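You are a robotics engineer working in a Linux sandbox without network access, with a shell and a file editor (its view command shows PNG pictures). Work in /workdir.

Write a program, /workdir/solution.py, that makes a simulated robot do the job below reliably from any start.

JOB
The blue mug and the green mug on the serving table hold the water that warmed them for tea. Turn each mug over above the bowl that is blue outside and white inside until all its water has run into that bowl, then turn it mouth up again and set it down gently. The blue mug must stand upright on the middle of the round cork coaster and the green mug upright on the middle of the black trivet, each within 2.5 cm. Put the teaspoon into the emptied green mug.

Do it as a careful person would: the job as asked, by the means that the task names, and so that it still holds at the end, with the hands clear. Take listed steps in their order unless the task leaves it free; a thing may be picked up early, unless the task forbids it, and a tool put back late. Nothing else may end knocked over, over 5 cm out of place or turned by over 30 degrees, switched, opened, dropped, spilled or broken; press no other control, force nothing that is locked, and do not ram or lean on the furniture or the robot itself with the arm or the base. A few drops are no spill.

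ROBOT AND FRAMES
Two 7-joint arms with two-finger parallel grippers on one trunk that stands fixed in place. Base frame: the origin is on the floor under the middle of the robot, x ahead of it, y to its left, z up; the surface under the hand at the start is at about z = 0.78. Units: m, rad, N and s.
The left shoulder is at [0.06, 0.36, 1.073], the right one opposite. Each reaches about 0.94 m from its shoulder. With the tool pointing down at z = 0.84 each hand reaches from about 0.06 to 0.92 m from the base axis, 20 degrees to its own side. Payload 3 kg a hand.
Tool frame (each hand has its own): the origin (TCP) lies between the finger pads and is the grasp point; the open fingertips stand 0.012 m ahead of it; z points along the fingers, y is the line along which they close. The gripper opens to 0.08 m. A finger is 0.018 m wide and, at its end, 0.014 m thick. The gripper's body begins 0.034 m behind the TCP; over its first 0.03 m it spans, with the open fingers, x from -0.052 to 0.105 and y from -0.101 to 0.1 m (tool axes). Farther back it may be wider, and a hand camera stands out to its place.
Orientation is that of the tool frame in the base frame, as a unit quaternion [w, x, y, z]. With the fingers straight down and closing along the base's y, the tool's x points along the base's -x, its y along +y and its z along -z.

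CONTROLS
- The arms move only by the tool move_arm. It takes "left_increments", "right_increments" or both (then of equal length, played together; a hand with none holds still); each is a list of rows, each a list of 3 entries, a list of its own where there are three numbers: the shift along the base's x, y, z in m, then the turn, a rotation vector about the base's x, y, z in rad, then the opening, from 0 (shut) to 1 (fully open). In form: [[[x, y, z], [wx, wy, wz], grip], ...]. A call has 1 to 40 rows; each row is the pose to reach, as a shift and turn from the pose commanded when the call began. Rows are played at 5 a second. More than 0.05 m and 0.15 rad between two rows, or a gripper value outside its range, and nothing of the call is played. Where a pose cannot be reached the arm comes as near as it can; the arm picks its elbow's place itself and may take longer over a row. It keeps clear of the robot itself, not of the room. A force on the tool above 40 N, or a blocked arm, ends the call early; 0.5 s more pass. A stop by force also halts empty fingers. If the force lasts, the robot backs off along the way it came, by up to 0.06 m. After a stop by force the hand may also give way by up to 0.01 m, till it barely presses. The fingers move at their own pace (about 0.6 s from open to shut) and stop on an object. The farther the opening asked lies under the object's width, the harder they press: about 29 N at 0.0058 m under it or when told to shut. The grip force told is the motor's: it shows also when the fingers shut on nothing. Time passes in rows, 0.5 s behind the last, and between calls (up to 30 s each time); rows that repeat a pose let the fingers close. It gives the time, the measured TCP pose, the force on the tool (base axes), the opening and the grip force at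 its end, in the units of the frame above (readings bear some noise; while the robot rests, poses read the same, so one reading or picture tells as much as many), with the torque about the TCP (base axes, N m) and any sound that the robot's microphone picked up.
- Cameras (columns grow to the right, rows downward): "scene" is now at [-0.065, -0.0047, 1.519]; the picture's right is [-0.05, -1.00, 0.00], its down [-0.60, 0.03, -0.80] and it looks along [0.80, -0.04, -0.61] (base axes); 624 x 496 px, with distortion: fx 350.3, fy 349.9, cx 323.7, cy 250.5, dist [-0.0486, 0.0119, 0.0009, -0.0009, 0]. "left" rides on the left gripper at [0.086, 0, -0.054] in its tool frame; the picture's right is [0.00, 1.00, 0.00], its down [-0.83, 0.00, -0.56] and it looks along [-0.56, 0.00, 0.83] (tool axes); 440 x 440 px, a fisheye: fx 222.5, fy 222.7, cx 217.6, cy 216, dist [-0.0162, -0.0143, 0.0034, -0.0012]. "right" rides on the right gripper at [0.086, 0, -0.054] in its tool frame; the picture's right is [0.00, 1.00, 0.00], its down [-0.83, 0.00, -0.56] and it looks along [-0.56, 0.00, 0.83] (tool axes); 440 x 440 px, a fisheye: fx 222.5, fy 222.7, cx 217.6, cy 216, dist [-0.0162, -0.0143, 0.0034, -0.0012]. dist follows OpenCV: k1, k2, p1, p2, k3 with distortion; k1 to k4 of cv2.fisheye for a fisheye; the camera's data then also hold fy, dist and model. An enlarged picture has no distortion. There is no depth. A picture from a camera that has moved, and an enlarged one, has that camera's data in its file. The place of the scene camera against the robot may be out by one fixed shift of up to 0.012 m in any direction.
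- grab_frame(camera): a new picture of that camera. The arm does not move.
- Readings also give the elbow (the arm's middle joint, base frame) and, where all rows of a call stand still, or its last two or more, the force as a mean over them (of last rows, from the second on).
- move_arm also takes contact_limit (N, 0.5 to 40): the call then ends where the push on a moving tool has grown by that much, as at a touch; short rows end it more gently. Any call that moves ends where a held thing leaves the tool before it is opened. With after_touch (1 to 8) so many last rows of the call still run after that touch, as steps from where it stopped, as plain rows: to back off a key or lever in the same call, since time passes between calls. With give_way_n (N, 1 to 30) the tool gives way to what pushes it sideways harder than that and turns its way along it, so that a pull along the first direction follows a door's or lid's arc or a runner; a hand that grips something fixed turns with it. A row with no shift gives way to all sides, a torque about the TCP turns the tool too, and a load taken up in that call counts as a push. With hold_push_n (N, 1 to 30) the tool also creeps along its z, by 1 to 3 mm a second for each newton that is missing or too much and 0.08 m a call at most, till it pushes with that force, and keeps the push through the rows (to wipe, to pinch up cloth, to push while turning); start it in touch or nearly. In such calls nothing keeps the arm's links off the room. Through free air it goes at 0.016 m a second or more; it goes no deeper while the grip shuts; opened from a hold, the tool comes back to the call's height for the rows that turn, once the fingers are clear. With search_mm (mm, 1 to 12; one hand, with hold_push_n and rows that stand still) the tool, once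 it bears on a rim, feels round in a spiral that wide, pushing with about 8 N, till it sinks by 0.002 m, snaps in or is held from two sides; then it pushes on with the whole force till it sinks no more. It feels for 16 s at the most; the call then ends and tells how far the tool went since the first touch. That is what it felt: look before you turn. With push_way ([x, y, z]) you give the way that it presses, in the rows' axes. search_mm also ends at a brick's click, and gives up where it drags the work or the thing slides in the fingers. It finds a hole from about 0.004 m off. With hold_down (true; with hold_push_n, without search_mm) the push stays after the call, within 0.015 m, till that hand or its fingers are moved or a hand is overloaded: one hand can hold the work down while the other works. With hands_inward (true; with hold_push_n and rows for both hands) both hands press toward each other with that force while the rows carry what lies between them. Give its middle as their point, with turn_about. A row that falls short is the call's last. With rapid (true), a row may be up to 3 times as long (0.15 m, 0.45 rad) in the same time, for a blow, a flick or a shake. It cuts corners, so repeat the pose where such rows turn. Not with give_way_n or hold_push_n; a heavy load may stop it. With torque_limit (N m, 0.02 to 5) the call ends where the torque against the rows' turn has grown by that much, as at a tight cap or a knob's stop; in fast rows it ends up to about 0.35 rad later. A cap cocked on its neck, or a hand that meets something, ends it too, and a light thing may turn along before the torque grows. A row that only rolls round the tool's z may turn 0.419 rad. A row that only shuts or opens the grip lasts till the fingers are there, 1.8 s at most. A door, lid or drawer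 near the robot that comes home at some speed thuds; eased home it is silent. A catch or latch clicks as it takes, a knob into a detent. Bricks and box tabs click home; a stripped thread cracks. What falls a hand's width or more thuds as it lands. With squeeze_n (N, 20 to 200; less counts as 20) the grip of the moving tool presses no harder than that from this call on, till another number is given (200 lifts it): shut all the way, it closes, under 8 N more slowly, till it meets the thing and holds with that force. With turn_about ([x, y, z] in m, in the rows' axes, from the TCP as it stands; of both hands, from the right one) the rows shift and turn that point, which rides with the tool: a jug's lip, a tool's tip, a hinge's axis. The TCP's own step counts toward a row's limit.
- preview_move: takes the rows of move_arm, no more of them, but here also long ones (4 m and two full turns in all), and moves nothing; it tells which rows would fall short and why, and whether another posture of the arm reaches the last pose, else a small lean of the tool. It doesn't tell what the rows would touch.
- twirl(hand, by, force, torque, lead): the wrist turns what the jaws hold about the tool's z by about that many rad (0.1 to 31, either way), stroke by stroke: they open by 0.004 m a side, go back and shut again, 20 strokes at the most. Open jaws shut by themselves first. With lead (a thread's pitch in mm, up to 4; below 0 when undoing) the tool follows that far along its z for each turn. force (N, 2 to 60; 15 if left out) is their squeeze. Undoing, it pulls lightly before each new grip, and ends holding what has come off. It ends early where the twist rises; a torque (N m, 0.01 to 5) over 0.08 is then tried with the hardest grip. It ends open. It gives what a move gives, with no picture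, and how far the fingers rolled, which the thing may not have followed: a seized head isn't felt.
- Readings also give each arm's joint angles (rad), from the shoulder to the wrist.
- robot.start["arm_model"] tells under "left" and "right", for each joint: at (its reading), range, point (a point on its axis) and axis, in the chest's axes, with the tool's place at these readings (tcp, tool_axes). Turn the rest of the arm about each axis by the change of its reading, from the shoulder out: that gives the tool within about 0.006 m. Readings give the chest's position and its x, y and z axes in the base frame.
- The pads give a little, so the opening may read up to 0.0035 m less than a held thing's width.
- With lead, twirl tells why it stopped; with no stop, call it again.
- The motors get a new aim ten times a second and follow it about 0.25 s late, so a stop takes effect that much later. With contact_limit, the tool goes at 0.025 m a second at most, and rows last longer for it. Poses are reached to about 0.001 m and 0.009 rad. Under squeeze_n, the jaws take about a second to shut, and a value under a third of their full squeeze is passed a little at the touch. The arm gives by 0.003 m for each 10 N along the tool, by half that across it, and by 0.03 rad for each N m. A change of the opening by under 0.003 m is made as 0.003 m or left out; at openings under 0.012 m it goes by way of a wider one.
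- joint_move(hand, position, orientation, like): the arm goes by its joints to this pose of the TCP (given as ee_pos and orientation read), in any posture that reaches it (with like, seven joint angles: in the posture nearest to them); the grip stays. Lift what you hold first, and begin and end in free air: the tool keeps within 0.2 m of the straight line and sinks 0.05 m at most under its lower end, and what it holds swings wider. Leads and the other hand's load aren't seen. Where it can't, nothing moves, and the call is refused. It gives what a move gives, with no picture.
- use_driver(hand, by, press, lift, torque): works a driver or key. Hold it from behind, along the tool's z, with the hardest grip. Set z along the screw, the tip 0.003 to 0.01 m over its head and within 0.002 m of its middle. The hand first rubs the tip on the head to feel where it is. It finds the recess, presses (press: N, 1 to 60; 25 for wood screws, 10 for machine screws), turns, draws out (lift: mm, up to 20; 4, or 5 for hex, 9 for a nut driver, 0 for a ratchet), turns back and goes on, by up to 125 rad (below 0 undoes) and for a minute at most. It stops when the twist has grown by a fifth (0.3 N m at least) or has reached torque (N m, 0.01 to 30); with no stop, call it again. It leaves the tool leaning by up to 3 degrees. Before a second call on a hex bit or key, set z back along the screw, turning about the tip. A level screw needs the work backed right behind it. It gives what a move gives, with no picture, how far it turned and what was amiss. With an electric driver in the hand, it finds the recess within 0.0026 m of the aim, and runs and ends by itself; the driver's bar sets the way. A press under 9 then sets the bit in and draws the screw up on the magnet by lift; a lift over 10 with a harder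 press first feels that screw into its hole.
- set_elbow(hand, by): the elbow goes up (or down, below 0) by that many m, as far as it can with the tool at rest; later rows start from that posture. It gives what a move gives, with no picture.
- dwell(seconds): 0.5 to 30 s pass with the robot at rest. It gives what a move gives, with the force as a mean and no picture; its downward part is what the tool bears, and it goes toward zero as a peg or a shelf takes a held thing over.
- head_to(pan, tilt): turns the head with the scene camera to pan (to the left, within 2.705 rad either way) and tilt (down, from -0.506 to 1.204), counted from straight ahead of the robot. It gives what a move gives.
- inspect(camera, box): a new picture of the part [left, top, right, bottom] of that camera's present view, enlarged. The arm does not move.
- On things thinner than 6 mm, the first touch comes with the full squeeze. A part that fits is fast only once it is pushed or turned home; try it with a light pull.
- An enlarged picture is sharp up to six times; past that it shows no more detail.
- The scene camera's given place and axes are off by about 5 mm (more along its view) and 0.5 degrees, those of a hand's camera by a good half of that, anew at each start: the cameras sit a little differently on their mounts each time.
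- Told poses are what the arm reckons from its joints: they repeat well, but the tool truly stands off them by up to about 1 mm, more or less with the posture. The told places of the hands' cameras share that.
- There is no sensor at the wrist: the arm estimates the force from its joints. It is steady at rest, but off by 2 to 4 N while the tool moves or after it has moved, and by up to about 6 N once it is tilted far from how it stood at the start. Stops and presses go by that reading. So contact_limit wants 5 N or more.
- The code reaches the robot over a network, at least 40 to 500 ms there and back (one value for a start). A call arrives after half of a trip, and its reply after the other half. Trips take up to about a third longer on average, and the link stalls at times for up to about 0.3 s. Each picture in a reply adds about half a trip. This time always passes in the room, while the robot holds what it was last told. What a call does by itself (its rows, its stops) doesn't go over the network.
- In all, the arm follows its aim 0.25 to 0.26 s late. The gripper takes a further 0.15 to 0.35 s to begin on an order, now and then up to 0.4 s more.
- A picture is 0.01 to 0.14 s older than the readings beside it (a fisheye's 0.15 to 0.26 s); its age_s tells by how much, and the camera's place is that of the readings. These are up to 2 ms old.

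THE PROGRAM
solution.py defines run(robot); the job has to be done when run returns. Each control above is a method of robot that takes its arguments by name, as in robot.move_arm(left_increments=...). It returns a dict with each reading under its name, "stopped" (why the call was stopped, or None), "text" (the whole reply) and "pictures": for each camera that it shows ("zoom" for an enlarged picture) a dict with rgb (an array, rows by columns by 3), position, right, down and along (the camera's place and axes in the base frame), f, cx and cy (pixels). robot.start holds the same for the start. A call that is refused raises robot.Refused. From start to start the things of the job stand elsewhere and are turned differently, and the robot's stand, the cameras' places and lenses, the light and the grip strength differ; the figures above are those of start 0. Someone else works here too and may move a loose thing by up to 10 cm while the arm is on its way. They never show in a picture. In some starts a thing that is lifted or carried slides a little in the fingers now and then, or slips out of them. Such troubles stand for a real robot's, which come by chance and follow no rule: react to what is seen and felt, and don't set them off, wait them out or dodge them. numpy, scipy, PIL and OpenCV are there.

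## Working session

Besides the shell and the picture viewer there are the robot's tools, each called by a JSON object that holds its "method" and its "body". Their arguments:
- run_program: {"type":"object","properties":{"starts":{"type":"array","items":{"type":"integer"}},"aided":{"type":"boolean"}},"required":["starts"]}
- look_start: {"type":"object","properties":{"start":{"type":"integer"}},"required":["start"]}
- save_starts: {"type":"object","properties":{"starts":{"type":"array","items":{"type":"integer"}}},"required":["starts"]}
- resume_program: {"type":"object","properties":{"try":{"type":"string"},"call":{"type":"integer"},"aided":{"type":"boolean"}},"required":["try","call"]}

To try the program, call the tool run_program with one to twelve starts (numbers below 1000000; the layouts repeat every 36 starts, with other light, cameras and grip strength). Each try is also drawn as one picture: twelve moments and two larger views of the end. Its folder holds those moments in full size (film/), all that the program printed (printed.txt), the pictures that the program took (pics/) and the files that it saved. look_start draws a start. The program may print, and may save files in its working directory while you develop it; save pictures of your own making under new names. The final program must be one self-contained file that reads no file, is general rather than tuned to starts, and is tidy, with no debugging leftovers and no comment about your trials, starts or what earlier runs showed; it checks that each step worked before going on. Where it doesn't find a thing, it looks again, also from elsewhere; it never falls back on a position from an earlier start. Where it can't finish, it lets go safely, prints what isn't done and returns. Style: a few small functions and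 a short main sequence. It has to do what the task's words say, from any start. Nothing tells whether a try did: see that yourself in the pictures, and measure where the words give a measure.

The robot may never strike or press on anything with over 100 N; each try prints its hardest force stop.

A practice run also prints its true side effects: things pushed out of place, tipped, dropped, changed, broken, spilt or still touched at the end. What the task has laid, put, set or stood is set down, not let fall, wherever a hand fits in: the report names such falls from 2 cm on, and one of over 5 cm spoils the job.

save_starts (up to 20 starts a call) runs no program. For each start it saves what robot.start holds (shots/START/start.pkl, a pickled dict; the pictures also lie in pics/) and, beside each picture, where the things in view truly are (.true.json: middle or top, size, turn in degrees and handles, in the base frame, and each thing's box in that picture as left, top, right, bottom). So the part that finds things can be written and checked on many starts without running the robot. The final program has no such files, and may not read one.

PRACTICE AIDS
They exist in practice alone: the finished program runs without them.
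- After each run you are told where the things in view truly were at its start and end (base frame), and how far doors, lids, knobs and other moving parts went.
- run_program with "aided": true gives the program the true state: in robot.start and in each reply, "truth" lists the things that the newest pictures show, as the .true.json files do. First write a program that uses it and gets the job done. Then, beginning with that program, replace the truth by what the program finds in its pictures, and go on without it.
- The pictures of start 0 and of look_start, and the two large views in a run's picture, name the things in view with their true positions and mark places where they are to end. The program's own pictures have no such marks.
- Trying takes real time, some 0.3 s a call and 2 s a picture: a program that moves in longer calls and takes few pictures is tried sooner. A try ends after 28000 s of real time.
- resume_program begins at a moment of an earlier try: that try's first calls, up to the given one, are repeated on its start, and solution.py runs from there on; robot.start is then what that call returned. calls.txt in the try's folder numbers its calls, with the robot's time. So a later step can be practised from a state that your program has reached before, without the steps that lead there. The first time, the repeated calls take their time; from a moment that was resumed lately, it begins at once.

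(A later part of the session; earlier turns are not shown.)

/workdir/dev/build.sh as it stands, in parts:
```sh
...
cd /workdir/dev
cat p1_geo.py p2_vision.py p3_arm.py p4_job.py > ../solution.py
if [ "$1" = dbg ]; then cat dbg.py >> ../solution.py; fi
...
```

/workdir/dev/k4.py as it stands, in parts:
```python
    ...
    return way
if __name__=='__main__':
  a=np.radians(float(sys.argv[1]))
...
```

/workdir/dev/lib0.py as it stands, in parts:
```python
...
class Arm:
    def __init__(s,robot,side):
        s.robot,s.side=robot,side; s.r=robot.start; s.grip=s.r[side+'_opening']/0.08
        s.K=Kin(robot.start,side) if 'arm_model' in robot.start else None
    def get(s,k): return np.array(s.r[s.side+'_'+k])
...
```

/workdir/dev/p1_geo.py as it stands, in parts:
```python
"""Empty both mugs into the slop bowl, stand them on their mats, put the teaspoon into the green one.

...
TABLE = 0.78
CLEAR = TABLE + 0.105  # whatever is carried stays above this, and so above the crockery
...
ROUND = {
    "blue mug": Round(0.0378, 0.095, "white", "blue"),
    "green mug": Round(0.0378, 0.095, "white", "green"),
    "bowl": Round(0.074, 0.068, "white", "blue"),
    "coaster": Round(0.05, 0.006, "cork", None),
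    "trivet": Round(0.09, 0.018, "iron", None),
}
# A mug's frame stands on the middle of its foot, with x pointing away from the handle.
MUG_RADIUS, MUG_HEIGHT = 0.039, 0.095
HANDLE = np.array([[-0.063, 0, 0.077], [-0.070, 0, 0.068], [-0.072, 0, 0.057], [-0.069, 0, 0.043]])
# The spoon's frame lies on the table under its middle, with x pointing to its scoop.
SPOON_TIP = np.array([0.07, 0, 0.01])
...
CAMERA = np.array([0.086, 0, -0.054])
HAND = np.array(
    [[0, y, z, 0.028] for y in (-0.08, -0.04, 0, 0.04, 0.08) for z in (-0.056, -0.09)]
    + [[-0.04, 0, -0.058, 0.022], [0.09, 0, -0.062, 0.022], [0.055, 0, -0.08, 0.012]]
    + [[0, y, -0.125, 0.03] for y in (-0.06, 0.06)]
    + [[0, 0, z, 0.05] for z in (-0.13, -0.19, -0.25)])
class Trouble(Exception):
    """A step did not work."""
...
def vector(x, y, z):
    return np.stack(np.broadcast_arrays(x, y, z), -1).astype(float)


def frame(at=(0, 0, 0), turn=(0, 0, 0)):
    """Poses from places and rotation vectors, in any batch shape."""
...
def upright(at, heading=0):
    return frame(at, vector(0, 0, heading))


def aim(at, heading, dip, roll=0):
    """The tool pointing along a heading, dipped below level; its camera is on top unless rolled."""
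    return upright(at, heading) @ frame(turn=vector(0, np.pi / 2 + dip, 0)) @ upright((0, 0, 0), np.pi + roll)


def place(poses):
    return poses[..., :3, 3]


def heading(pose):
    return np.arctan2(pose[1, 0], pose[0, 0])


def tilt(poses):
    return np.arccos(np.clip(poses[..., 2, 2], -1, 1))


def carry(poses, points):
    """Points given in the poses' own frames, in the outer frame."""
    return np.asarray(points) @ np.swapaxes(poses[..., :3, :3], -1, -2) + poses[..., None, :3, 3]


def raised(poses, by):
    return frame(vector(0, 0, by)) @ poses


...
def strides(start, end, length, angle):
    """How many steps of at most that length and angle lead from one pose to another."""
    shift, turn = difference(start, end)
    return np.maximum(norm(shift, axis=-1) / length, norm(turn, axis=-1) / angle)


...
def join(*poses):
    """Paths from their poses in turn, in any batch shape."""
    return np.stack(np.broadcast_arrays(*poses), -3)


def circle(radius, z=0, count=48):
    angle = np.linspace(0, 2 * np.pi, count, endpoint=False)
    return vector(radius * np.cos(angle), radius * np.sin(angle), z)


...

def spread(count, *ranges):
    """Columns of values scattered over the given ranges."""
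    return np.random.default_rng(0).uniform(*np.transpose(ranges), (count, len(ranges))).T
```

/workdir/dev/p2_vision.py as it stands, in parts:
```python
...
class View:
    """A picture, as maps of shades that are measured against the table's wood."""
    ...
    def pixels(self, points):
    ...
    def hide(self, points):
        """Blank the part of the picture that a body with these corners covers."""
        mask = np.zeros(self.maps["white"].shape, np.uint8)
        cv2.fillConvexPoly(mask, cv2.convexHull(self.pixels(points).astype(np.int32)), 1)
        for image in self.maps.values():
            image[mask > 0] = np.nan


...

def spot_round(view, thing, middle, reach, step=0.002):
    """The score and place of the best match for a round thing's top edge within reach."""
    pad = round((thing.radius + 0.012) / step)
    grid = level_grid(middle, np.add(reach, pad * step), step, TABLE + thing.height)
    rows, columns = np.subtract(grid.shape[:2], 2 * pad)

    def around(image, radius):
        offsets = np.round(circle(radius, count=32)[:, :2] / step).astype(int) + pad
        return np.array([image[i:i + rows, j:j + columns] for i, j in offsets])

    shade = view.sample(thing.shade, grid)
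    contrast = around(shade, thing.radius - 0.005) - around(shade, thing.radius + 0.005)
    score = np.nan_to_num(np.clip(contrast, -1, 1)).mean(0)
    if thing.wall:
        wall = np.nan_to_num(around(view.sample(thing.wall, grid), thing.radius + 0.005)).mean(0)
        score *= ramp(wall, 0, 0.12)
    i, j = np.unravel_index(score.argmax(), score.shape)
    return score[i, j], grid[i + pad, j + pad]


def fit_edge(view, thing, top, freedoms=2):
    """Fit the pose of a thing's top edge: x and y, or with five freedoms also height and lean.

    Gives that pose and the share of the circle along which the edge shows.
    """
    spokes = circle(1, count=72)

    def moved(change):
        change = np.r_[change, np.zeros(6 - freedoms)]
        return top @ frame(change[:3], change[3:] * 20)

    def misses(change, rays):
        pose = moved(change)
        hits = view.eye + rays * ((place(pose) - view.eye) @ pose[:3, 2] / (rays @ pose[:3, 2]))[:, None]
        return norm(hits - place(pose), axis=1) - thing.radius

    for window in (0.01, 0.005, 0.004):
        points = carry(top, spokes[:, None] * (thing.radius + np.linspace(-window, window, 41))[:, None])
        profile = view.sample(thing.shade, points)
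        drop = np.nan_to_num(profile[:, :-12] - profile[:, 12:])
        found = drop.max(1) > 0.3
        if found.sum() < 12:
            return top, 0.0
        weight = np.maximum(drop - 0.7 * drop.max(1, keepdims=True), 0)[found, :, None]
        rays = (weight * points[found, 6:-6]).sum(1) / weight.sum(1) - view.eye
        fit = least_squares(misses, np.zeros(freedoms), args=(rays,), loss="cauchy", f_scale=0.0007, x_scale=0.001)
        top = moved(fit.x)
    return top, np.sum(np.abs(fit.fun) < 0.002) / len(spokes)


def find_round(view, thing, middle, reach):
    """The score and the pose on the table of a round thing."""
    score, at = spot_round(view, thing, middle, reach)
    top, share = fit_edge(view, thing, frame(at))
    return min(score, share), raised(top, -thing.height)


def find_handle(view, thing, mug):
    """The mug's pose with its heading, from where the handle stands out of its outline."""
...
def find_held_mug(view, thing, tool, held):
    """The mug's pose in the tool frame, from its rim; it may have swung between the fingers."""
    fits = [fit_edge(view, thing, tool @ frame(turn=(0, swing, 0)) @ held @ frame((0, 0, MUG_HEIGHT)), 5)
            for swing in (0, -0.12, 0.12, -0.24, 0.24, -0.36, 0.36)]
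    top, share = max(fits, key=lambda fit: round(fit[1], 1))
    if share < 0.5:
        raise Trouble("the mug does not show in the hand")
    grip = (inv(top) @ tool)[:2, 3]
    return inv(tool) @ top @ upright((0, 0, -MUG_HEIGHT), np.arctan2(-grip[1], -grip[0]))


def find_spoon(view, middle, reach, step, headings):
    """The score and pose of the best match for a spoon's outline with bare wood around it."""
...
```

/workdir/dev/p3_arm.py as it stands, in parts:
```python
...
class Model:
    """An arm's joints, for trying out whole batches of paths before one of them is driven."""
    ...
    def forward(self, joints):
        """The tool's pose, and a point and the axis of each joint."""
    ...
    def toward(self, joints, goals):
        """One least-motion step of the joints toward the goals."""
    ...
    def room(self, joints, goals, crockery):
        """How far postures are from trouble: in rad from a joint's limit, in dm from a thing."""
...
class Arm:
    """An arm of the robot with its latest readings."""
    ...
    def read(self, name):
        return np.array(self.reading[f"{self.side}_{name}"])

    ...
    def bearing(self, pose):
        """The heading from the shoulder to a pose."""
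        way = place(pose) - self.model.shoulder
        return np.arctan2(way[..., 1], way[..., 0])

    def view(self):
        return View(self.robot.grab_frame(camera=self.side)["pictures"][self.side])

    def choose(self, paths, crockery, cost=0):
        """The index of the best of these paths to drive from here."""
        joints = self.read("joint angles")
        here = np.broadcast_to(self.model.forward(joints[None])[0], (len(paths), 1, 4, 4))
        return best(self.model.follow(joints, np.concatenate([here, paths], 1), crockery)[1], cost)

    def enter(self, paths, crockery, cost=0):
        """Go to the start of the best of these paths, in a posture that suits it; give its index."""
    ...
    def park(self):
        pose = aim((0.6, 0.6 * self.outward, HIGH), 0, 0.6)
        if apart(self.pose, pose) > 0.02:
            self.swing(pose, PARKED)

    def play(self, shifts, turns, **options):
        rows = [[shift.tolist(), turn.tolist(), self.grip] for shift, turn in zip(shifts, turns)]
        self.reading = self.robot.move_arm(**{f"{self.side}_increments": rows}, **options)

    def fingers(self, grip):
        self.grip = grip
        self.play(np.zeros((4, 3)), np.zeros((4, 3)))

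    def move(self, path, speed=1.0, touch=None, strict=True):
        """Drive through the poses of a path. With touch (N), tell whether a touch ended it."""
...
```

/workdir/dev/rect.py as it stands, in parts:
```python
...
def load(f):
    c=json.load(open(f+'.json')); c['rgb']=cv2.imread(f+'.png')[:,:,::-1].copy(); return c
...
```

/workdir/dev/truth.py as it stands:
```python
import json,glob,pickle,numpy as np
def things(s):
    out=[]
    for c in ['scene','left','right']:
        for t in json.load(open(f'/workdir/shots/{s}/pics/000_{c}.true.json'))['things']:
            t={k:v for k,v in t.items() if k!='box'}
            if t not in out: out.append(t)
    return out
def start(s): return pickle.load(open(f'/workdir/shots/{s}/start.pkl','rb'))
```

```bash
cd /workdir/dev; python3 - <<'E'
s=open('p2_vision.py').read()
s=s.replace('''    """Fit the pose of a thing's top edge: x and y, or with five freedoms also height and lean.
''','''    """Fit the pose of a thing's top edge: x and y, or with four freedoms also height and pitch.
''')
s=s.replace('''        change = np.r_[change, np.zeros(6 - freedoms)]
        return top @ frame(change[:3], change[3:] * 20)
''','''        x, y, z, pitch = np.r_[change, np.zeros(4 - freedoms)]
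        return top @ frame((x, y, z), (0, 20 * pitch, 0))
''')
s=s.replace("held @ frame((0, 0, MUG_HEIGHT)), 5)","held @ frame((0, 0, MUG_HEIGHT)), 4)")
s=s.replace('''    grip = (inv(top) @ tool)[:2, 3]
    return inv(tool) @ top @ upright((0, 0, -MUG_HEIGHT), np.arctan2(-grip[1], -grip[0]))
''','''    return inv(tool) @ top @ frame((0, 0, -MUG_HEIGHT))
''')
s=s.replace('''    top, share = fit_edge(view, thing, frame(at))
    return min(score, share), raised(top, -thing.height)
''','''    top, share = fit_edge(view, thing, frame(at))
    return min(score, share), raised(top, -thing.height)
''')
open('p2_vision.py','w').write(s)
E
cat > p4_job.py <<'E'
# ---------------------------------------------------------------- the table

Load = namedtuple("Load", "name pose")  # a held thing and its pose in the tool frame


class Table:
    """Where the things stand, as last seen."""

    def __init__(self, robot):
        self.robot, self.poses = robot, {}
        self.left, self.right = Arm(robot, "left"), Arm(robot, "right")
        self.emptied = set()

    def crockery(self, without=None):
        """What the hands must miss, as upright cylinders (x, y, radius, top)."""
        rows = [(0, 0, 9, TABLE)]
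        for name, thing in ROUND.items():
            if name != without:
                rows.append((*self.poses[name][:2, 3], thing.radius + 0.002, self.poses[name][2, 3] + thing.height))
                if name in MATS:
                    rows.append((*carry(self.poses[name], HANDLE)[0, :2], 0.015, self.poses[name][2, 3] + 0.085))
        return np.array(rows)

    def head_views(self):
        whole = View(self.robot.head_to(pan=0, tilt=0.72)["pictures"].get("scene")
                     or self.robot.grab_frame(camera="scene")["pictures"]["scene"])
        views = []
        for y in (0.33, -0.03, -0.4):
            u, v = whole.pixels(np.array([0.76, y, TABLE + 0.03]))
            box = [int(u - 100), int(v - 80), int(u + 100), int(v + 80)]
            views.append(View(self.robot.inspect(camera="scene", box=box)["pictures"]["zoom"]))
        return views

    def survey(self, names):
        """Find these things anywhere on the table."""
        self.left.park()
        self.right.park()
        views = self.head_views()
        for name in names:
            score, pose = max((find(view, name, (0.78, -0.04), (0.3, 0.68)) for view in views), key=lambda hit: hit[0])
            if score < 0.25:
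                raise Trouble(f"the {name} is not to be seen")
            self.poses[name] = pose

    def look(self, view, name, reach=0.14):
        """Measure a thing anew in a hand camera's view; give how far off it was believed to be."""
        before = self.poses[name]
        score, pose = find(view, name, place(before)[:2], reach, place(before)[2])
        if score < 0.25:
            raise Trouble(f"the {name} is not where it was")
        if name in MATS:
            pose = find_handle(view, ROUND[name], pose)
        self.poses[name] = pose
        return strides(before, pose, 1, 12)


def find(view, name, middle, reach, level=TABLE):
    if name == "teaspoon":
        return find_spoon(view, middle, reach, 0.002, np.radians(np.arange(0, 360, 4)))
    return find_round(view, ROUND[name], middle, reach, level)


def sighting(tools, target, sight=(-0.35, 0, 0.94)):
    """The tool's poses, shifted level so that the camera sees the target along that line."""
    eye, ray = carry(tools, [CAMERA])[..., 0, :], (tools[..., :3, :3] @ np.array(sight, float))
    shift = target - eye - ray * (target[2] - eye[..., 2:]) / np.minimum(ray[..., 2:], -0.5)
    return frame(shift * (1, 1, 0)) @ tools


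def backed(tools, by):
    return tools @ frame((0, 0, -by))


# ---------------------------------------------------------------- the mugs

def handle_grasp(dip):
    """The tool's pose on the bend of the handle, in the mug's frame."""
    return aim(vector(-0.05 - 0.019 * np.cos(dip), 0, 0.059 + 0.019 * np.sin(dip)), 0, dip)


def mug_view(mug):
    return mug @ aim((-0.11, 0, 0.29), 0, 0.6) @ frame(-CAMERA)


def lift_from(grasp):
    return frame((-0.02, 0, 0.11)) @ grasp


def pour_paths(arm, held, bowl, count):
    """Assorted paths that roll a held mug over with its lowest lip above the bowl, and their costs."""
    start, swing, delay, roll, short, sense = spread(
        count, (-1, 1), (-0.6, 0.6), (1, 3), (2.75, np.pi), (0, 0.03), (-0.3, 1), seed=1)[..., None]
    done = np.linspace(0, 1, 15)
    level = np.arctan2(-held[..., 2, 2], held[..., 0, 2])[..., None]
    dip = level + (np.pi - TURNED_OVER - 2 * level) * done ** delay
    tools = aim((0, 0, 0), arm.bearing(bowl) + start + swing * done, dip, np.sign(sense) * arm.outward * roll * done)
    mugs = tools @ held[..., None, :, :]
    axis = mugs[..., :3, 2]
    down = axis * axis[..., 2:] - (0, 0, 1)
    down[:, 0] = down[:, 1] * (1, 1, 0)
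    down /= norm(down, axis=-1, keepdims=True)
    foot_edge = place(mugs) + MUG_RADIUS * down
    lip = foot_edge + MUG_HEIGHT * axis
    hand = (carry(tools, HAND[:, :3])[..., 2] - HAND[:, 3]).min(-1) + 0.01
    rise = CLEAR - np.min([lip[..., 2], foot_edge[..., 2], hand], 0)
    way = arm.bearing(bowl)
    mark = place(bowl) - short[..., None] * vector(np.cos(way), np.sin(way), 0) - 0.01 * down[:, 5:6]
    shift = mark - lip
    shift[..., 2] = rise
    fall = (lip[..., 2] + rise - CLEAR)[:, 6:10].max(1)
    return frame(shift) @ tools, 4 * short[:, 0] + 3 * fall


def take_mug(table, arm, name, count=3000):
    """Take a mug by its handle, in a posture from which the arm can also pour."""
    dips, = spread(count, (0.45, 1.2))
    grasps = table.poses[name] @ handle_grasp(dips)
    paths = join(mug_view(table.poses[name]), backed(grasps, 0.05), grasps, lift_from(grasps))
    cost = 0.3 * np.abs(dips - 0.6)
    if name not in table.emptied:
        pours, pour_cost = pour_paths(arm, inv(handle_grasp(dips)), table.poses["bowl"], count)
        paths, cost = np.concatenate([paths, pours], 1), cost + pour_cost
    arm.fingers(0.6)
    grasp = handle_grasp(dips[arm.enter(paths, table.crockery(without=name), cost)])
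    for back, leeway in ((0.05, 0.05), (0, 0.012)):
        if table.look(arm.view(), name) > leeway:
            raise Trouble(f"the {name} stands elsewhere")
        if arm.move([backed(table.poses[name] @ grasp, back)], 0.6):
            raise Trouble(f"the hand met something on its way to the {name}")
    if table.look(arm.view(), name) > 0.01:
        raise Trouble(f"the {name} stands elsewhere")
    arm.fingers(0)
    if not 0.008 < arm.read("opening") < 0.02:
        raise Trouble(f"the fingers missed the handle of the {name}")
    arm.load = Load(name, inv(grasp))
    arm.move([raised(arm.pose, 0.02)], 0.25)
    arm.move([lift_from(table.poses[name] @ grasp)], 0.6)


def look_past_mug(arm):
    """Measure how the mug sits in the fingers; give the view of what lies around it."""
    view = arm.view()
    arm.load = arm.load._replace(pose=find_held_mug(view, ROUND[arm.load.name], arm.pose, arm.load.pose))
    view.hide(carry(arm.pose @ arm.load.pose, np.r_[circle(MUG_RADIUS + 0.002), circle(MUG_RADIUS + 0.002, MUG_HEIGHT)]))
    return view


def pour(table, arm, count=1500):
    """Turn the held mug over above the bowl, and back."""
    name = arm.load.name
    look_past_mug(arm)
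    for _ in range(5):
        paths, cost = pour_paths(arm, arm.load.pose, table.poses["bowl"], count)
        path = paths[arm.choose(paths, table.crockery(without=name), cost)]
        arm.move(path[:1], 0.7)
        arm.move(path[1:3], 0.6)
        planned = arm.pose @ arm.load.pose
        off = table.look(look_past_mug(arm), "bowl")
        if off + strides(planned, arm.pose @ arm.load.pose, 1, 12) < 0.012:
            break
        arm.move(path[1::-1], 0.6)
    else:
        raise Trouble("the bowl does not stay in place")
    arm.move(path[3:], 0.5)
    arm.reading = arm.robot.dwell(seconds=2)
    if tilt(arm.pose @ arm.load.pose) > TURNED_OVER - 0.4:
        table.emptied.add(name)
    arm.move(path[-2::-1])


def set_down(table, arm, mat, count=200):
    """Stand the held mug on the middle of a mat."""
    name = arm.load.name
    turns, = spread(count, (-1.2, 1.2))

    def ways():
        top = raised(table.poses[mat], ROUND[mat].height)
        tools = upright(place(top), arm.bearing(top) + turns) @ inv(arm.load.pose)
        above = raised(tools, CLEAR + 0.01 - place(top)[2])
        return join(sighting(above, place(top), (-0.7, -0.5 * arm.outward, 0.7)), above, tools, backed(tools, 0.06))

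    choice = arm.choose(ways(), table.crockery(without=name), 0.1 * np.abs(turns))
    arm.move(ways()[choice, :1])
    table.look(look_past_mug(arm), mat)
    _, above, tool, _ = ways()[choice]
    arm.move([above, raised(tool, 0.012)], 0.7)
    look_past_mug(arm)
    arm.move([raised(tool, -0.008)], 0.07, touch=5)
    look_past_mug(arm)
    mug = arm.pose @ arm.load.pose
    table.poses[name] = upright((*place(mug)[:2], TABLE + ROUND[mat].height), heading(mug))
    let_go(arm, 0.6)
    arm.move([mug_view(table.poses[name])])
    view = arm.view()
    table.look(view, name, 0.03)


def let_go(arm, grip):
    arm.load = None
    arm.fingers(grip)
    arm.move([backed(arm.pose, 0.06)], 0.5)


def serve(table, arm, name):
    take_mug(table, arm, name)
    if name not in table.emptied:
        pour(table, arm)
    set_down(table, arm, MATS[name])


# ---------------------------------------------------------------- the teaspoon

def spoon_grasp(dip, flip):
    """The tool's pose on the spoon's handle, its fingertips just off the table, in the spoon's frame."""
    height = 0.001 + 0.012 * np.sin(dip) + 0.009 * np.abs(np.cos(dip))
    return aim(vector(-0.045, 0, height), 0, dip, flip)


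def insert_paths(mug, held, way, lean):
    """Paths that lower a held spoon, scoop first, to the floor of a mug."""
    tip = upright(place(mug), way) @ frame(vector(0.03 * lean, 0, MUG_FLOOR), vector(0, np.pi / 2 - lean, 0))
    tools = tip @ frame(-SPOON_TIP) @ inv(held)
    above = raised(tools, 0.12)
    return join(sighting(above, place(mug) + (0, 0, MUG_HEIGHT)), above, tools, backed(tools, 0.06))


def take_spoon(table, arm, grasp):
    for back, leeway in ((0.05, 0.05), (0.01, 0.012)):
        if table.look(arm.view(), "teaspoon", 0.12) > leeway:
            raise Trouble("the teaspoon lies elsewhere")
        arm.move([backed(table.poses["teaspoon"] @ grasp, back)], 0.6)
    arm.view()
    arm.move([table.poses["teaspoon"] @ grasp], 0.1, touch=6)
    arm.fingers(0)
    if not 0.002 < arm.read("opening") < 0.016:
        raise Trouble("the fingers missed the teaspoon")
    arm.load = Load("teaspoon", inv(grasp))
    arm.move([raised(arm.pose, 0.15)], 0.6)
    arm.view()


def put_spoon(table, arm, count=4000):
    dips, flips, ways, leans = spread(count, (0.8, 1.6), (0, 2), (-np.pi, np.pi), (-0.3, 0.3))
    grasps = spoon_grasp(dips, np.pi * flips.astype(int))
    tools = table.poses["teaspoon"] @ grasps
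    paths = np.concatenate([join(backed(tools, 0.13), tools, raised(tools, 0.15)),
                            insert_paths(table.poses["green mug"], inv(grasps), ways, leans)], 1)
    arm.fingers(0.45)
    choice = arm.enter(paths, table.crockery(), 0.1 * np.abs(dips - 1.2))
    take_spoon(table, arm, grasps[choice])
    paths = insert_paths(table.poses["green mug"], arm.load.pose, ways, leans)
    choice = arm.choose(paths, table.crockery(), 0.3 * np.abs(np.abs(leans) - 0.25))
    arm.move(paths[choice, :1])
    table.look(arm.view(), "green mug")
    _, above, tool, _ = insert_paths(table.poses["green mug"], arm.load.pose, ways[choice], leans[choice])
    arm.move([above])
    arm.view()
    arm.move([raised(tool, 0.01)], 0.3, touch=6)
    arm.move([raised(tool, -0.002)], 0.1, touch=5)
    arm.view()
    let_go(arm, 0.45)
    arm.move([raised(arm.pose, 0.08)])
    arm.view()


# ---------------------------------------------------------------- the job

def run(robot):
    table = Table(robot)
    table.survey([*ROUND, "teaspoon"])
    serve(table, table.left, "blue mug")
    table.left.park()
    serve(table, table.right, "green mug")
    put_spoon(table, table.right)
    table.right.park()
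    table.head_views()
E
python3 - <<'E'
s=open('p1_geo.py').read()
s=s.replace('''def spread(count, *ranges):''','''def spread(count, *ranges, seed=0):''').replace('default_rng(0)','default_rng(seed)')
s=s.replace('''MUG_RADIUS, MUG_HEIGHT = 0.039, 0.095
''','''MUG_RADIUS, MUG_HEIGHT, MUG_FLOOR = 0.039, 0.095, 0.009
''')
s=s.replace('''# A mug's frame''','''MATS = {"blue mug": "coaster", "green mug": "trivet"}
TURNED_OVER = np.radians(145)
# A mug's frame''')
open('p1_geo.py','w').write(s)
s=open('p2_vision.py').read()
s=s.replace("def spot_round(view, thing, middle, reach, step=0.002):","def spot_round(view, thing, middle, reach, level, step=0.002):")
s=s.replace("step, TABLE + thing.height)","step, level + thing.height)")
s=s.replace("def find_round(view, thing, middle, reach):","def find_round(view, thing, middle, reach, level):").replace("spot_round(view, thing, middle, reach)\n","spot_round(view, thing, middle, reach, level)\n")
open('p2_vision.py','w').write(s)
E
cat > sim.py <<'E'
"""kinematic-only fake robot for planner tests"""
import sys,time,pickle,types
src=''.join(open('/workdir/dev/'+f).read() for f in ['p1_geo.py','p2_vision.py','p3_arm.py','p4_job.py'])
exec(compile(src,'solution','exec'))
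from truth import start
np.set_printoptions(precision=2,suppress=True,linewidth=220)
L=pickle.load(open('/workdir/dev/layouts.pkl','rb'))
class Fake:
    class Refused(Exception): pass
    def __init__(s,st):
        s.start=st; s.M={k:Model(st,k) for k in('left','right')}; s.q={k:np.array(st[k+'_joint angles']) for k in s.M}; s.g={k:1 for k in s.M}; s.rows=0; s.minm=9
    def rep(s):
        r={'stopped':None,'pictures':{}}
        for k,M in s.M.items():
            P=M.forward(s.q[k][None])[0][0]
            r[k+'_ee_pos']=place(P); r[k+'_orientation']=np.roll(Rotation.from_matrix(P[:3,:3]).as_quat(),1); r[k+'_joint angles']=s.q[k]; r[k+'_opening']=max(0.0138,s.g[k]*.08)
        return r
    def move_arm(s,**kw):
        for k,M in s.M.items():
            if k+'_increments' in kw:
                P=M.forward(s.q[k][None])[0][0]; rows=kw[k+'_increments']; assert len(rows)<=40
                for d,w,g in rows:
                    G=frame(turn=w)@P; G[:3,3]=place(P)+d; s.g[k]=g; s.rows+=1
                    for _ in range(4): s.q[k]=np.clip(M.toward(s.q[k][None],G[None])[0],M.low,M.high)
                    s.minm=min(s.minm,np.minimum(s.q[k]-M.low,M.high-s.q[k]).min())
        return s.rep()
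    def joint_move(s,hand,position,orientation,like):
        G=frame(position,Rotation.from_quat(np.roll(orientation,-1)).as_rotvec()); q=np.array(like)[None]
        for _ in range(20): q=s.M[hand].toward(q,G[None])
        s.q[hand]=q[0]; return s.rep()
    def dwell(s,seconds): return s.rep()
log=[]
_best=best
def best(room,cost):
    log.append(f'{(room>0).sum()}:')
    i=_best(room,cost); log[-1]+=f'{room[i]:.2f}/{np.broadcast_to(cost,room.shape)[i]:.2f}'; return i
Arm.view=lambda s:None
look_past_mug=lambda arm:None
Table.look=lambda s,view,name,reach=0:0.0
def setup(s):
    R=Fake(start(s)); T=Table(R)
    for n in ROUND: T.poses[n]=upright((*L[s][n],TABLE))
    T.poses['teaspoon']=upright((*L[s]['spoon'][0],TABLE),np.radians(L[s]['spoon'][1]))
    T.left.park(); T.right.park()
    return R,T
if __name__=='__main__':
  for s in (map(int,sys.argv[1:]) if len(sys.argv)>1 else range(36)):
    R,T=setup(s); t0=time.time(); log.clear()
    for f in (lambda:serve(T,T.left,'blue mug'),lambda:serve(T,T.right,'green mug'),lambda:put_spoon(T,T.right)):
        try: f()
        except Trouble as e: log.append('!!'+str(e)); T.left.load=T.right.load=None
        log.append('|')
    print(s,' '.join(log),f'min {R.minm:.2f} rows {R.rows} {time.time()-t0:.0f}s',flush=True)
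E
export OMP_NUM_THREADS=1 OPENBLAS_NUM_THREADS=1; (python3 sim.py $(seq 0 17) > o1 2>&1 &  python3 sim.py $(seq 18 35) > o2 2>&1; wait); cat o1 o2
```

```text
0 145:0.25/0.20 242:0.27/0.19 103:0.36/0.03 | 89:0.15/0.15 301:0.32/0.15 81:0.36/0.03 | 159:0.33/0.01 885:0.35/0.03 | min 0.28 rows 479 8s
1 88:0.24/0.20 227:0.22/0.16 109:0.38/0.03 | 53:0.15/0.18 227:0.25/0.16 82:0.38/0.03 | 151:0.33/0.01 972:0.35/0.03 | min 0.22 rows 508 8s
2 14:0.14/0.18 112:0.16/0.14 103:0.35/0.03 | 66:0.23/0.27 !!the right arm falls short | 196:0.36/0.00 991:0.36/0.00 | min 0.00 rows 327 6s
3 204:0.40/0.19 390:0.38/0.11 61:0.35/0.05 | 13:0.02/0.18 193:0.10/0.12 82:0.25/0.03 | 229:0.37/0.00 575:0.35/0.00 | min 0.02 rows 530 7s
4 26:0.20/0.18 152:0.19/0.16 96:0.23/0.01 | 77:0.29/0.24 250:0.33/0.19 144:0.37/0.01 | 376:0.36/0.00 914:0.35/0.00 | min 0.21 rows 501 7s
5 181:0.34/0.15 292:0.38/0.15 80:0.29/0.03 | 13:0.13/0.24 129:0.23/0.17 80:0.27/0.03 | 147:0.10/0.04 1514:0.51/0.00 | min 0.25 rows 509 7s
6 200:0.39/0.14 326:0.35/0.11 65:0.38/0.04 | 21:0.24/0.24 124:0.24/0.20 80:0.33/0.03 | 27:0.17/0.03 689:0.16/0.00 | min 0.24 rows 504 7s
7 63:0.17/0.19 101:0.27/0.20 64:0.31/0.04 | 89:0.32/0.24 288:0.34/0.19 85:0.37/0.02 | 215:0.35/0.01 668:0.37/0.00 | min 0.24 rows 501 7s
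8 154:0.31/0.20 414:0.44/0.12 62:0.38/0.04 | 32:0.20/0.24 131:0.23/0.16 79:0.32/0.03 | 213:0.35/0.00 621:0.35/0.00 | min 0.24 rows 508 7s
9 169:0.38/0.14 382:0.42/0.11 62:0.39/0.05 | 9:0.15/0.24 83:0.15/0.17 80:0.22/0.03 | 262:0.36/0.00 593:0.35/0.00 | min 0.15 rows 511 7s
10 34:0.22/0.28 222:0.29/0.17 143:0.48/0.00 | 2:0.03/0.25 104:0.12/0.14 81:0.19/0.02 | 256:0.37/0.00 900:0.35/0.00 | min 0.16 rows 507 7s
11 138:0.27/0.30 350:0.37/0.14 158:0.44/0.01 | 9:0.14/0.24 33:0.14/0.17 79:0.15/0.03 | 365:0.27/0.02 1272:0.36/0.00 | min 0.10 rows 507 7s
12 111:0.16/0.16 332:0.36/0.12 65:0.34/0.04 | 17:0.16/0.24 153:0.16/0.13 81:0.23/0.03 | 241:0.35/0.01 808:0.37/0.00 | min 0.16 rows 521 7s
13 55:0.16/0.14 114:0.34/0.23 83:0.34/0.03 | 3:0.13/0.25 48:0.06/0.16 !!the right arm falls short | 29:0.21/0.02 165:0.22/0.00 | min 0.00 rows 375 6s
14 129:0.25/0.20 262:0.36/0.19 107:0.38/0.03 | 7:0.06/0.18 87:0.08/0.14 81:0.13/0.02 | 240:0.32/0.01 1039:0.32/0.00 | min 0.08 rows 524 8s
15 94:0.21/0.13 242:0.36/0.16 103:0.38/0.03 | 7:0.11/0.18 130:0.12/0.15 83:0.20/0.02 | 0: !!the arm has no room for that | min 0.22 rows 390 5s
16 131:0.34/0.18 357:0.46/0.11 68:0.40/0.04 | 19:0.17/0.24 153:0.16/0.13 82:0.23/0.03 | 193:0.19/0.04 1414:0.43/0.00 | min 0.18 rows 512 7s
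17 102:0.21/0.13 274:0.31/0.16 105:0.35/0.03 | 58:0.15/0.15 252:0.34/0.17 81:0.38/0.03 | 239:0.32/0.02 845:0.35/0.00 | min 0.26 rows 491 8s
18 112:0.22/0.18 278:0.29/0.16 103:0.36/0.03 | 37:0.23/0.27 212:0.26/0.17 108:0.37/0.02 | 19:0.13/0.04 771:0.13/0.00 | min 0.13 rows 477 7s
19 137:0.31/0.28 273:0.35/0.17 166:0.35/0.01 | 5:0.07/0.21 94:0.07/0.16 84:0.14/0.01 | 55:0.13/0.04 345:0.18/0.00 | min 0.05 rows 513 7s
20 173:0.33/0.14 313:0.52/0.11 65:0.37/0.04 | 30:0.25/0.24 155:0.27/0.16 81:0.37/0.03 | 56:0.25/0.02 763:0.24/0.00 | min 0.27 rows 499 7s
21 110:0.27/0.23 208:0.37/0.15 65:0.36/0.04 | 11:0.14/0.18 149:0.13/0.15 82:0.22/0.02 | 0: !!the arm has no room for that | min 0.23 rows 394 5s
22 81:0.26/0.18 193:0.28/0.17 86:0.28/0.03 | 77:0.30/0.24 269:0.31/0.19 88:0.36/0.02 | 299:0.36/0.00 786:0.35/0.00 | min 0.29 rows 502 7s
23 116:0.26/0.14 250:0.42/0.14 61:0.37/0.05 | 18:0.15/0.18 160:0.14/0.15 82:0.26/0.03 | 77:0.26/0.02 890:0.24/0.00 | min 0.23 rows 508 6s
24 114:0.32/0.14 307:0.31/0.11 66:0.38/0.04 | 5:0.00/0.16 11:0.12/0.23 79:0.17/0.03 | 0: !!the arm has no room for that | min 0.12 rows 392 5s
25 258:0.35/0.14 387:0.56/0.11 62:0.38/0.05 | 4:0.04/0.18 68:0.03/0.11 81:0.13/0.02 | 0: !!the arm has no room for that | min 0.02 rows 396 5s
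26 74:0.18/0.20 84:0.31/0.25 69:0.31/0.04 | 0: !!the arm has no room for that | 165:0.27/0.03 981:0.34/0.00 | min 0.29 rows 306 5s
27 263:0.36/0.19 436:0.39/0.11 65:0.36/0.04 | 3:0.07/0.24 74:0.14/0.16 83:0.38/0.03 | 58:0.23/0.02 714:0.22/0.00 | min 0.08 rows 509 7s
28 86:0.21/0.13 265:0.33/0.16 103:0.37/0.03 | 54:0.16/0.18 215:0.21/0.16 82:0.39/0.03 | 251:0.36/0.00 655:0.36/0.00 | min 0.29 rows 496 7s
29 155:0.38/0.14 390:0.39/0.11 65:0.35/0.04 | 3:0.02/0.18 48:0.02/0.15 82:0.35/0.03 | 311:0.36/0.00 671:0.35/0.00 | min 0.01 rows 508 7s
30 130:0.28/0.20 326:0.41/0.12 85:0.36/0.03 | 54:0.25/0.27 240:0.24/0.16 88:0.36/0.03 | 95:0.09/0.00 678:0.35/0.00 | min 0.23 rows 492 7s
31 227:0.44/0.14 375:0.41/0.11 97:0.37/0.03 | 33:0.24/0.24 129:0.23/0.16 80:0.32/0.03 | 250:0.36/0.00 632:0.36/0.00 | min 0.23 rows 507 7s
32 64:0.26/0.19 118:0.34/0.21 61:0.36/0.05 | 41:0.20/0.18 221:0.21/0.15 83:0.36/0.03 | 0: !!the arm has no room for that | min 0.21 rows 403 5s
33 265:0.41/0.19 399:0.39/0.11 83:0.36/0.03 | 33:0.22/0.27 211:0.25/0.17 146:0.38/0.01 | 0: !!the arm has no room for that | min 0.18 rows 383 6s
34 247:0.50/0.14 377:0.56/0.11 62:0.38/0.05 | 3:0.05/0.18 82:0.07/0.16 83:0.36/0.03 | 207:0.33/0.02 924:0.35/0.00 | min 0.02 rows 512 7s
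35 181:0.32/0.19 415:0.39/0.11 69:0.35/0.04 | 13:0.22/0.24 133:0.22/0.14 79:0.29/0.03 | 64:0.24/0.02 853:0.23/0.00 | min 0.22 rows 514 8s
```

```bash
cd /workdir; cat dev/e3.py; cut -c1-700 runs/007_start0/printed.txt | head -30; grep -rl "fall" runs/*/printed.txt; grep -h -i -A3 "preview" runs/*/calls.txt | head -20
```

```text
def run(robot):
    L=Arm(robot,'left'); Rr=Arm(robot,'right')
    L.move([(np.array([0.55,0.25,1.1]),L.R)])
    Rr.r=L.r
    Rr.jump(np.array([0.55,-0.1,1.1]),toolR(np.pi/2,np.radians(0)),[0,0.5,0.3,2,-1.5,1.5,-1]); Rr.show('r')
    r=robot.grab_frame(camera='right'); print(L.p,L.R)
    u,v=project(r['pictures']['right'],L.p+[0,0,0.1]); robot.inspect(camera='right',box=[int(u-110),max(0,int(v-110)),int(u+110),int(v+110)])
    sp=np.array([0.599,0.06,0.787]); h=np.radians(-52+90)
    R=toolR(h,np.radians(15))
    Rr.jump(sp-R[:,2]*0.2+[0,0,0.2],R,[-0.8,0.9,1.1,2.4,-2.4,1.0,-0.8]); Rr.show('r')
    Rr.move([(sp-R[:,2]*0.2+[0,0,-0.03],R)])
    r=robot.grab_frame(camera='right'); u,v=project(r['pictures']['right'],sp); robot.inspect(camera='right',box=[int(u-70),int(v-70),int(u+70),int(v+70)])
r t 5.8 p [ 0.55 -0.1   1.1 ] q [-1.253  1.225  1.653  2.384  0.677  0.487  1.15 ] el [ 0.23  -0.615  1.187] F [ 3.8  3.7 -1.1] T [-0.37  0.22  0.34] op 0.08 0.1 
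[0.55 0.25 1.1 ] [[-1.  0.  0.]
 [ 0.  1.  0.]
 [ 0.  0. -1.]]
r t 12.2 p [ 0.447 -0.059  1.038] q [-1.271  1.114  1.721  2.731 -2.819  0.738 -1.321] el [ 0.22  -0.601  1.223] F [3.2 0.2 0.7] T [-0.18  0.3   0.08] op 0.08 0.0 
runs/003_start0/printed.txt
9 4.8 s preview_move
```

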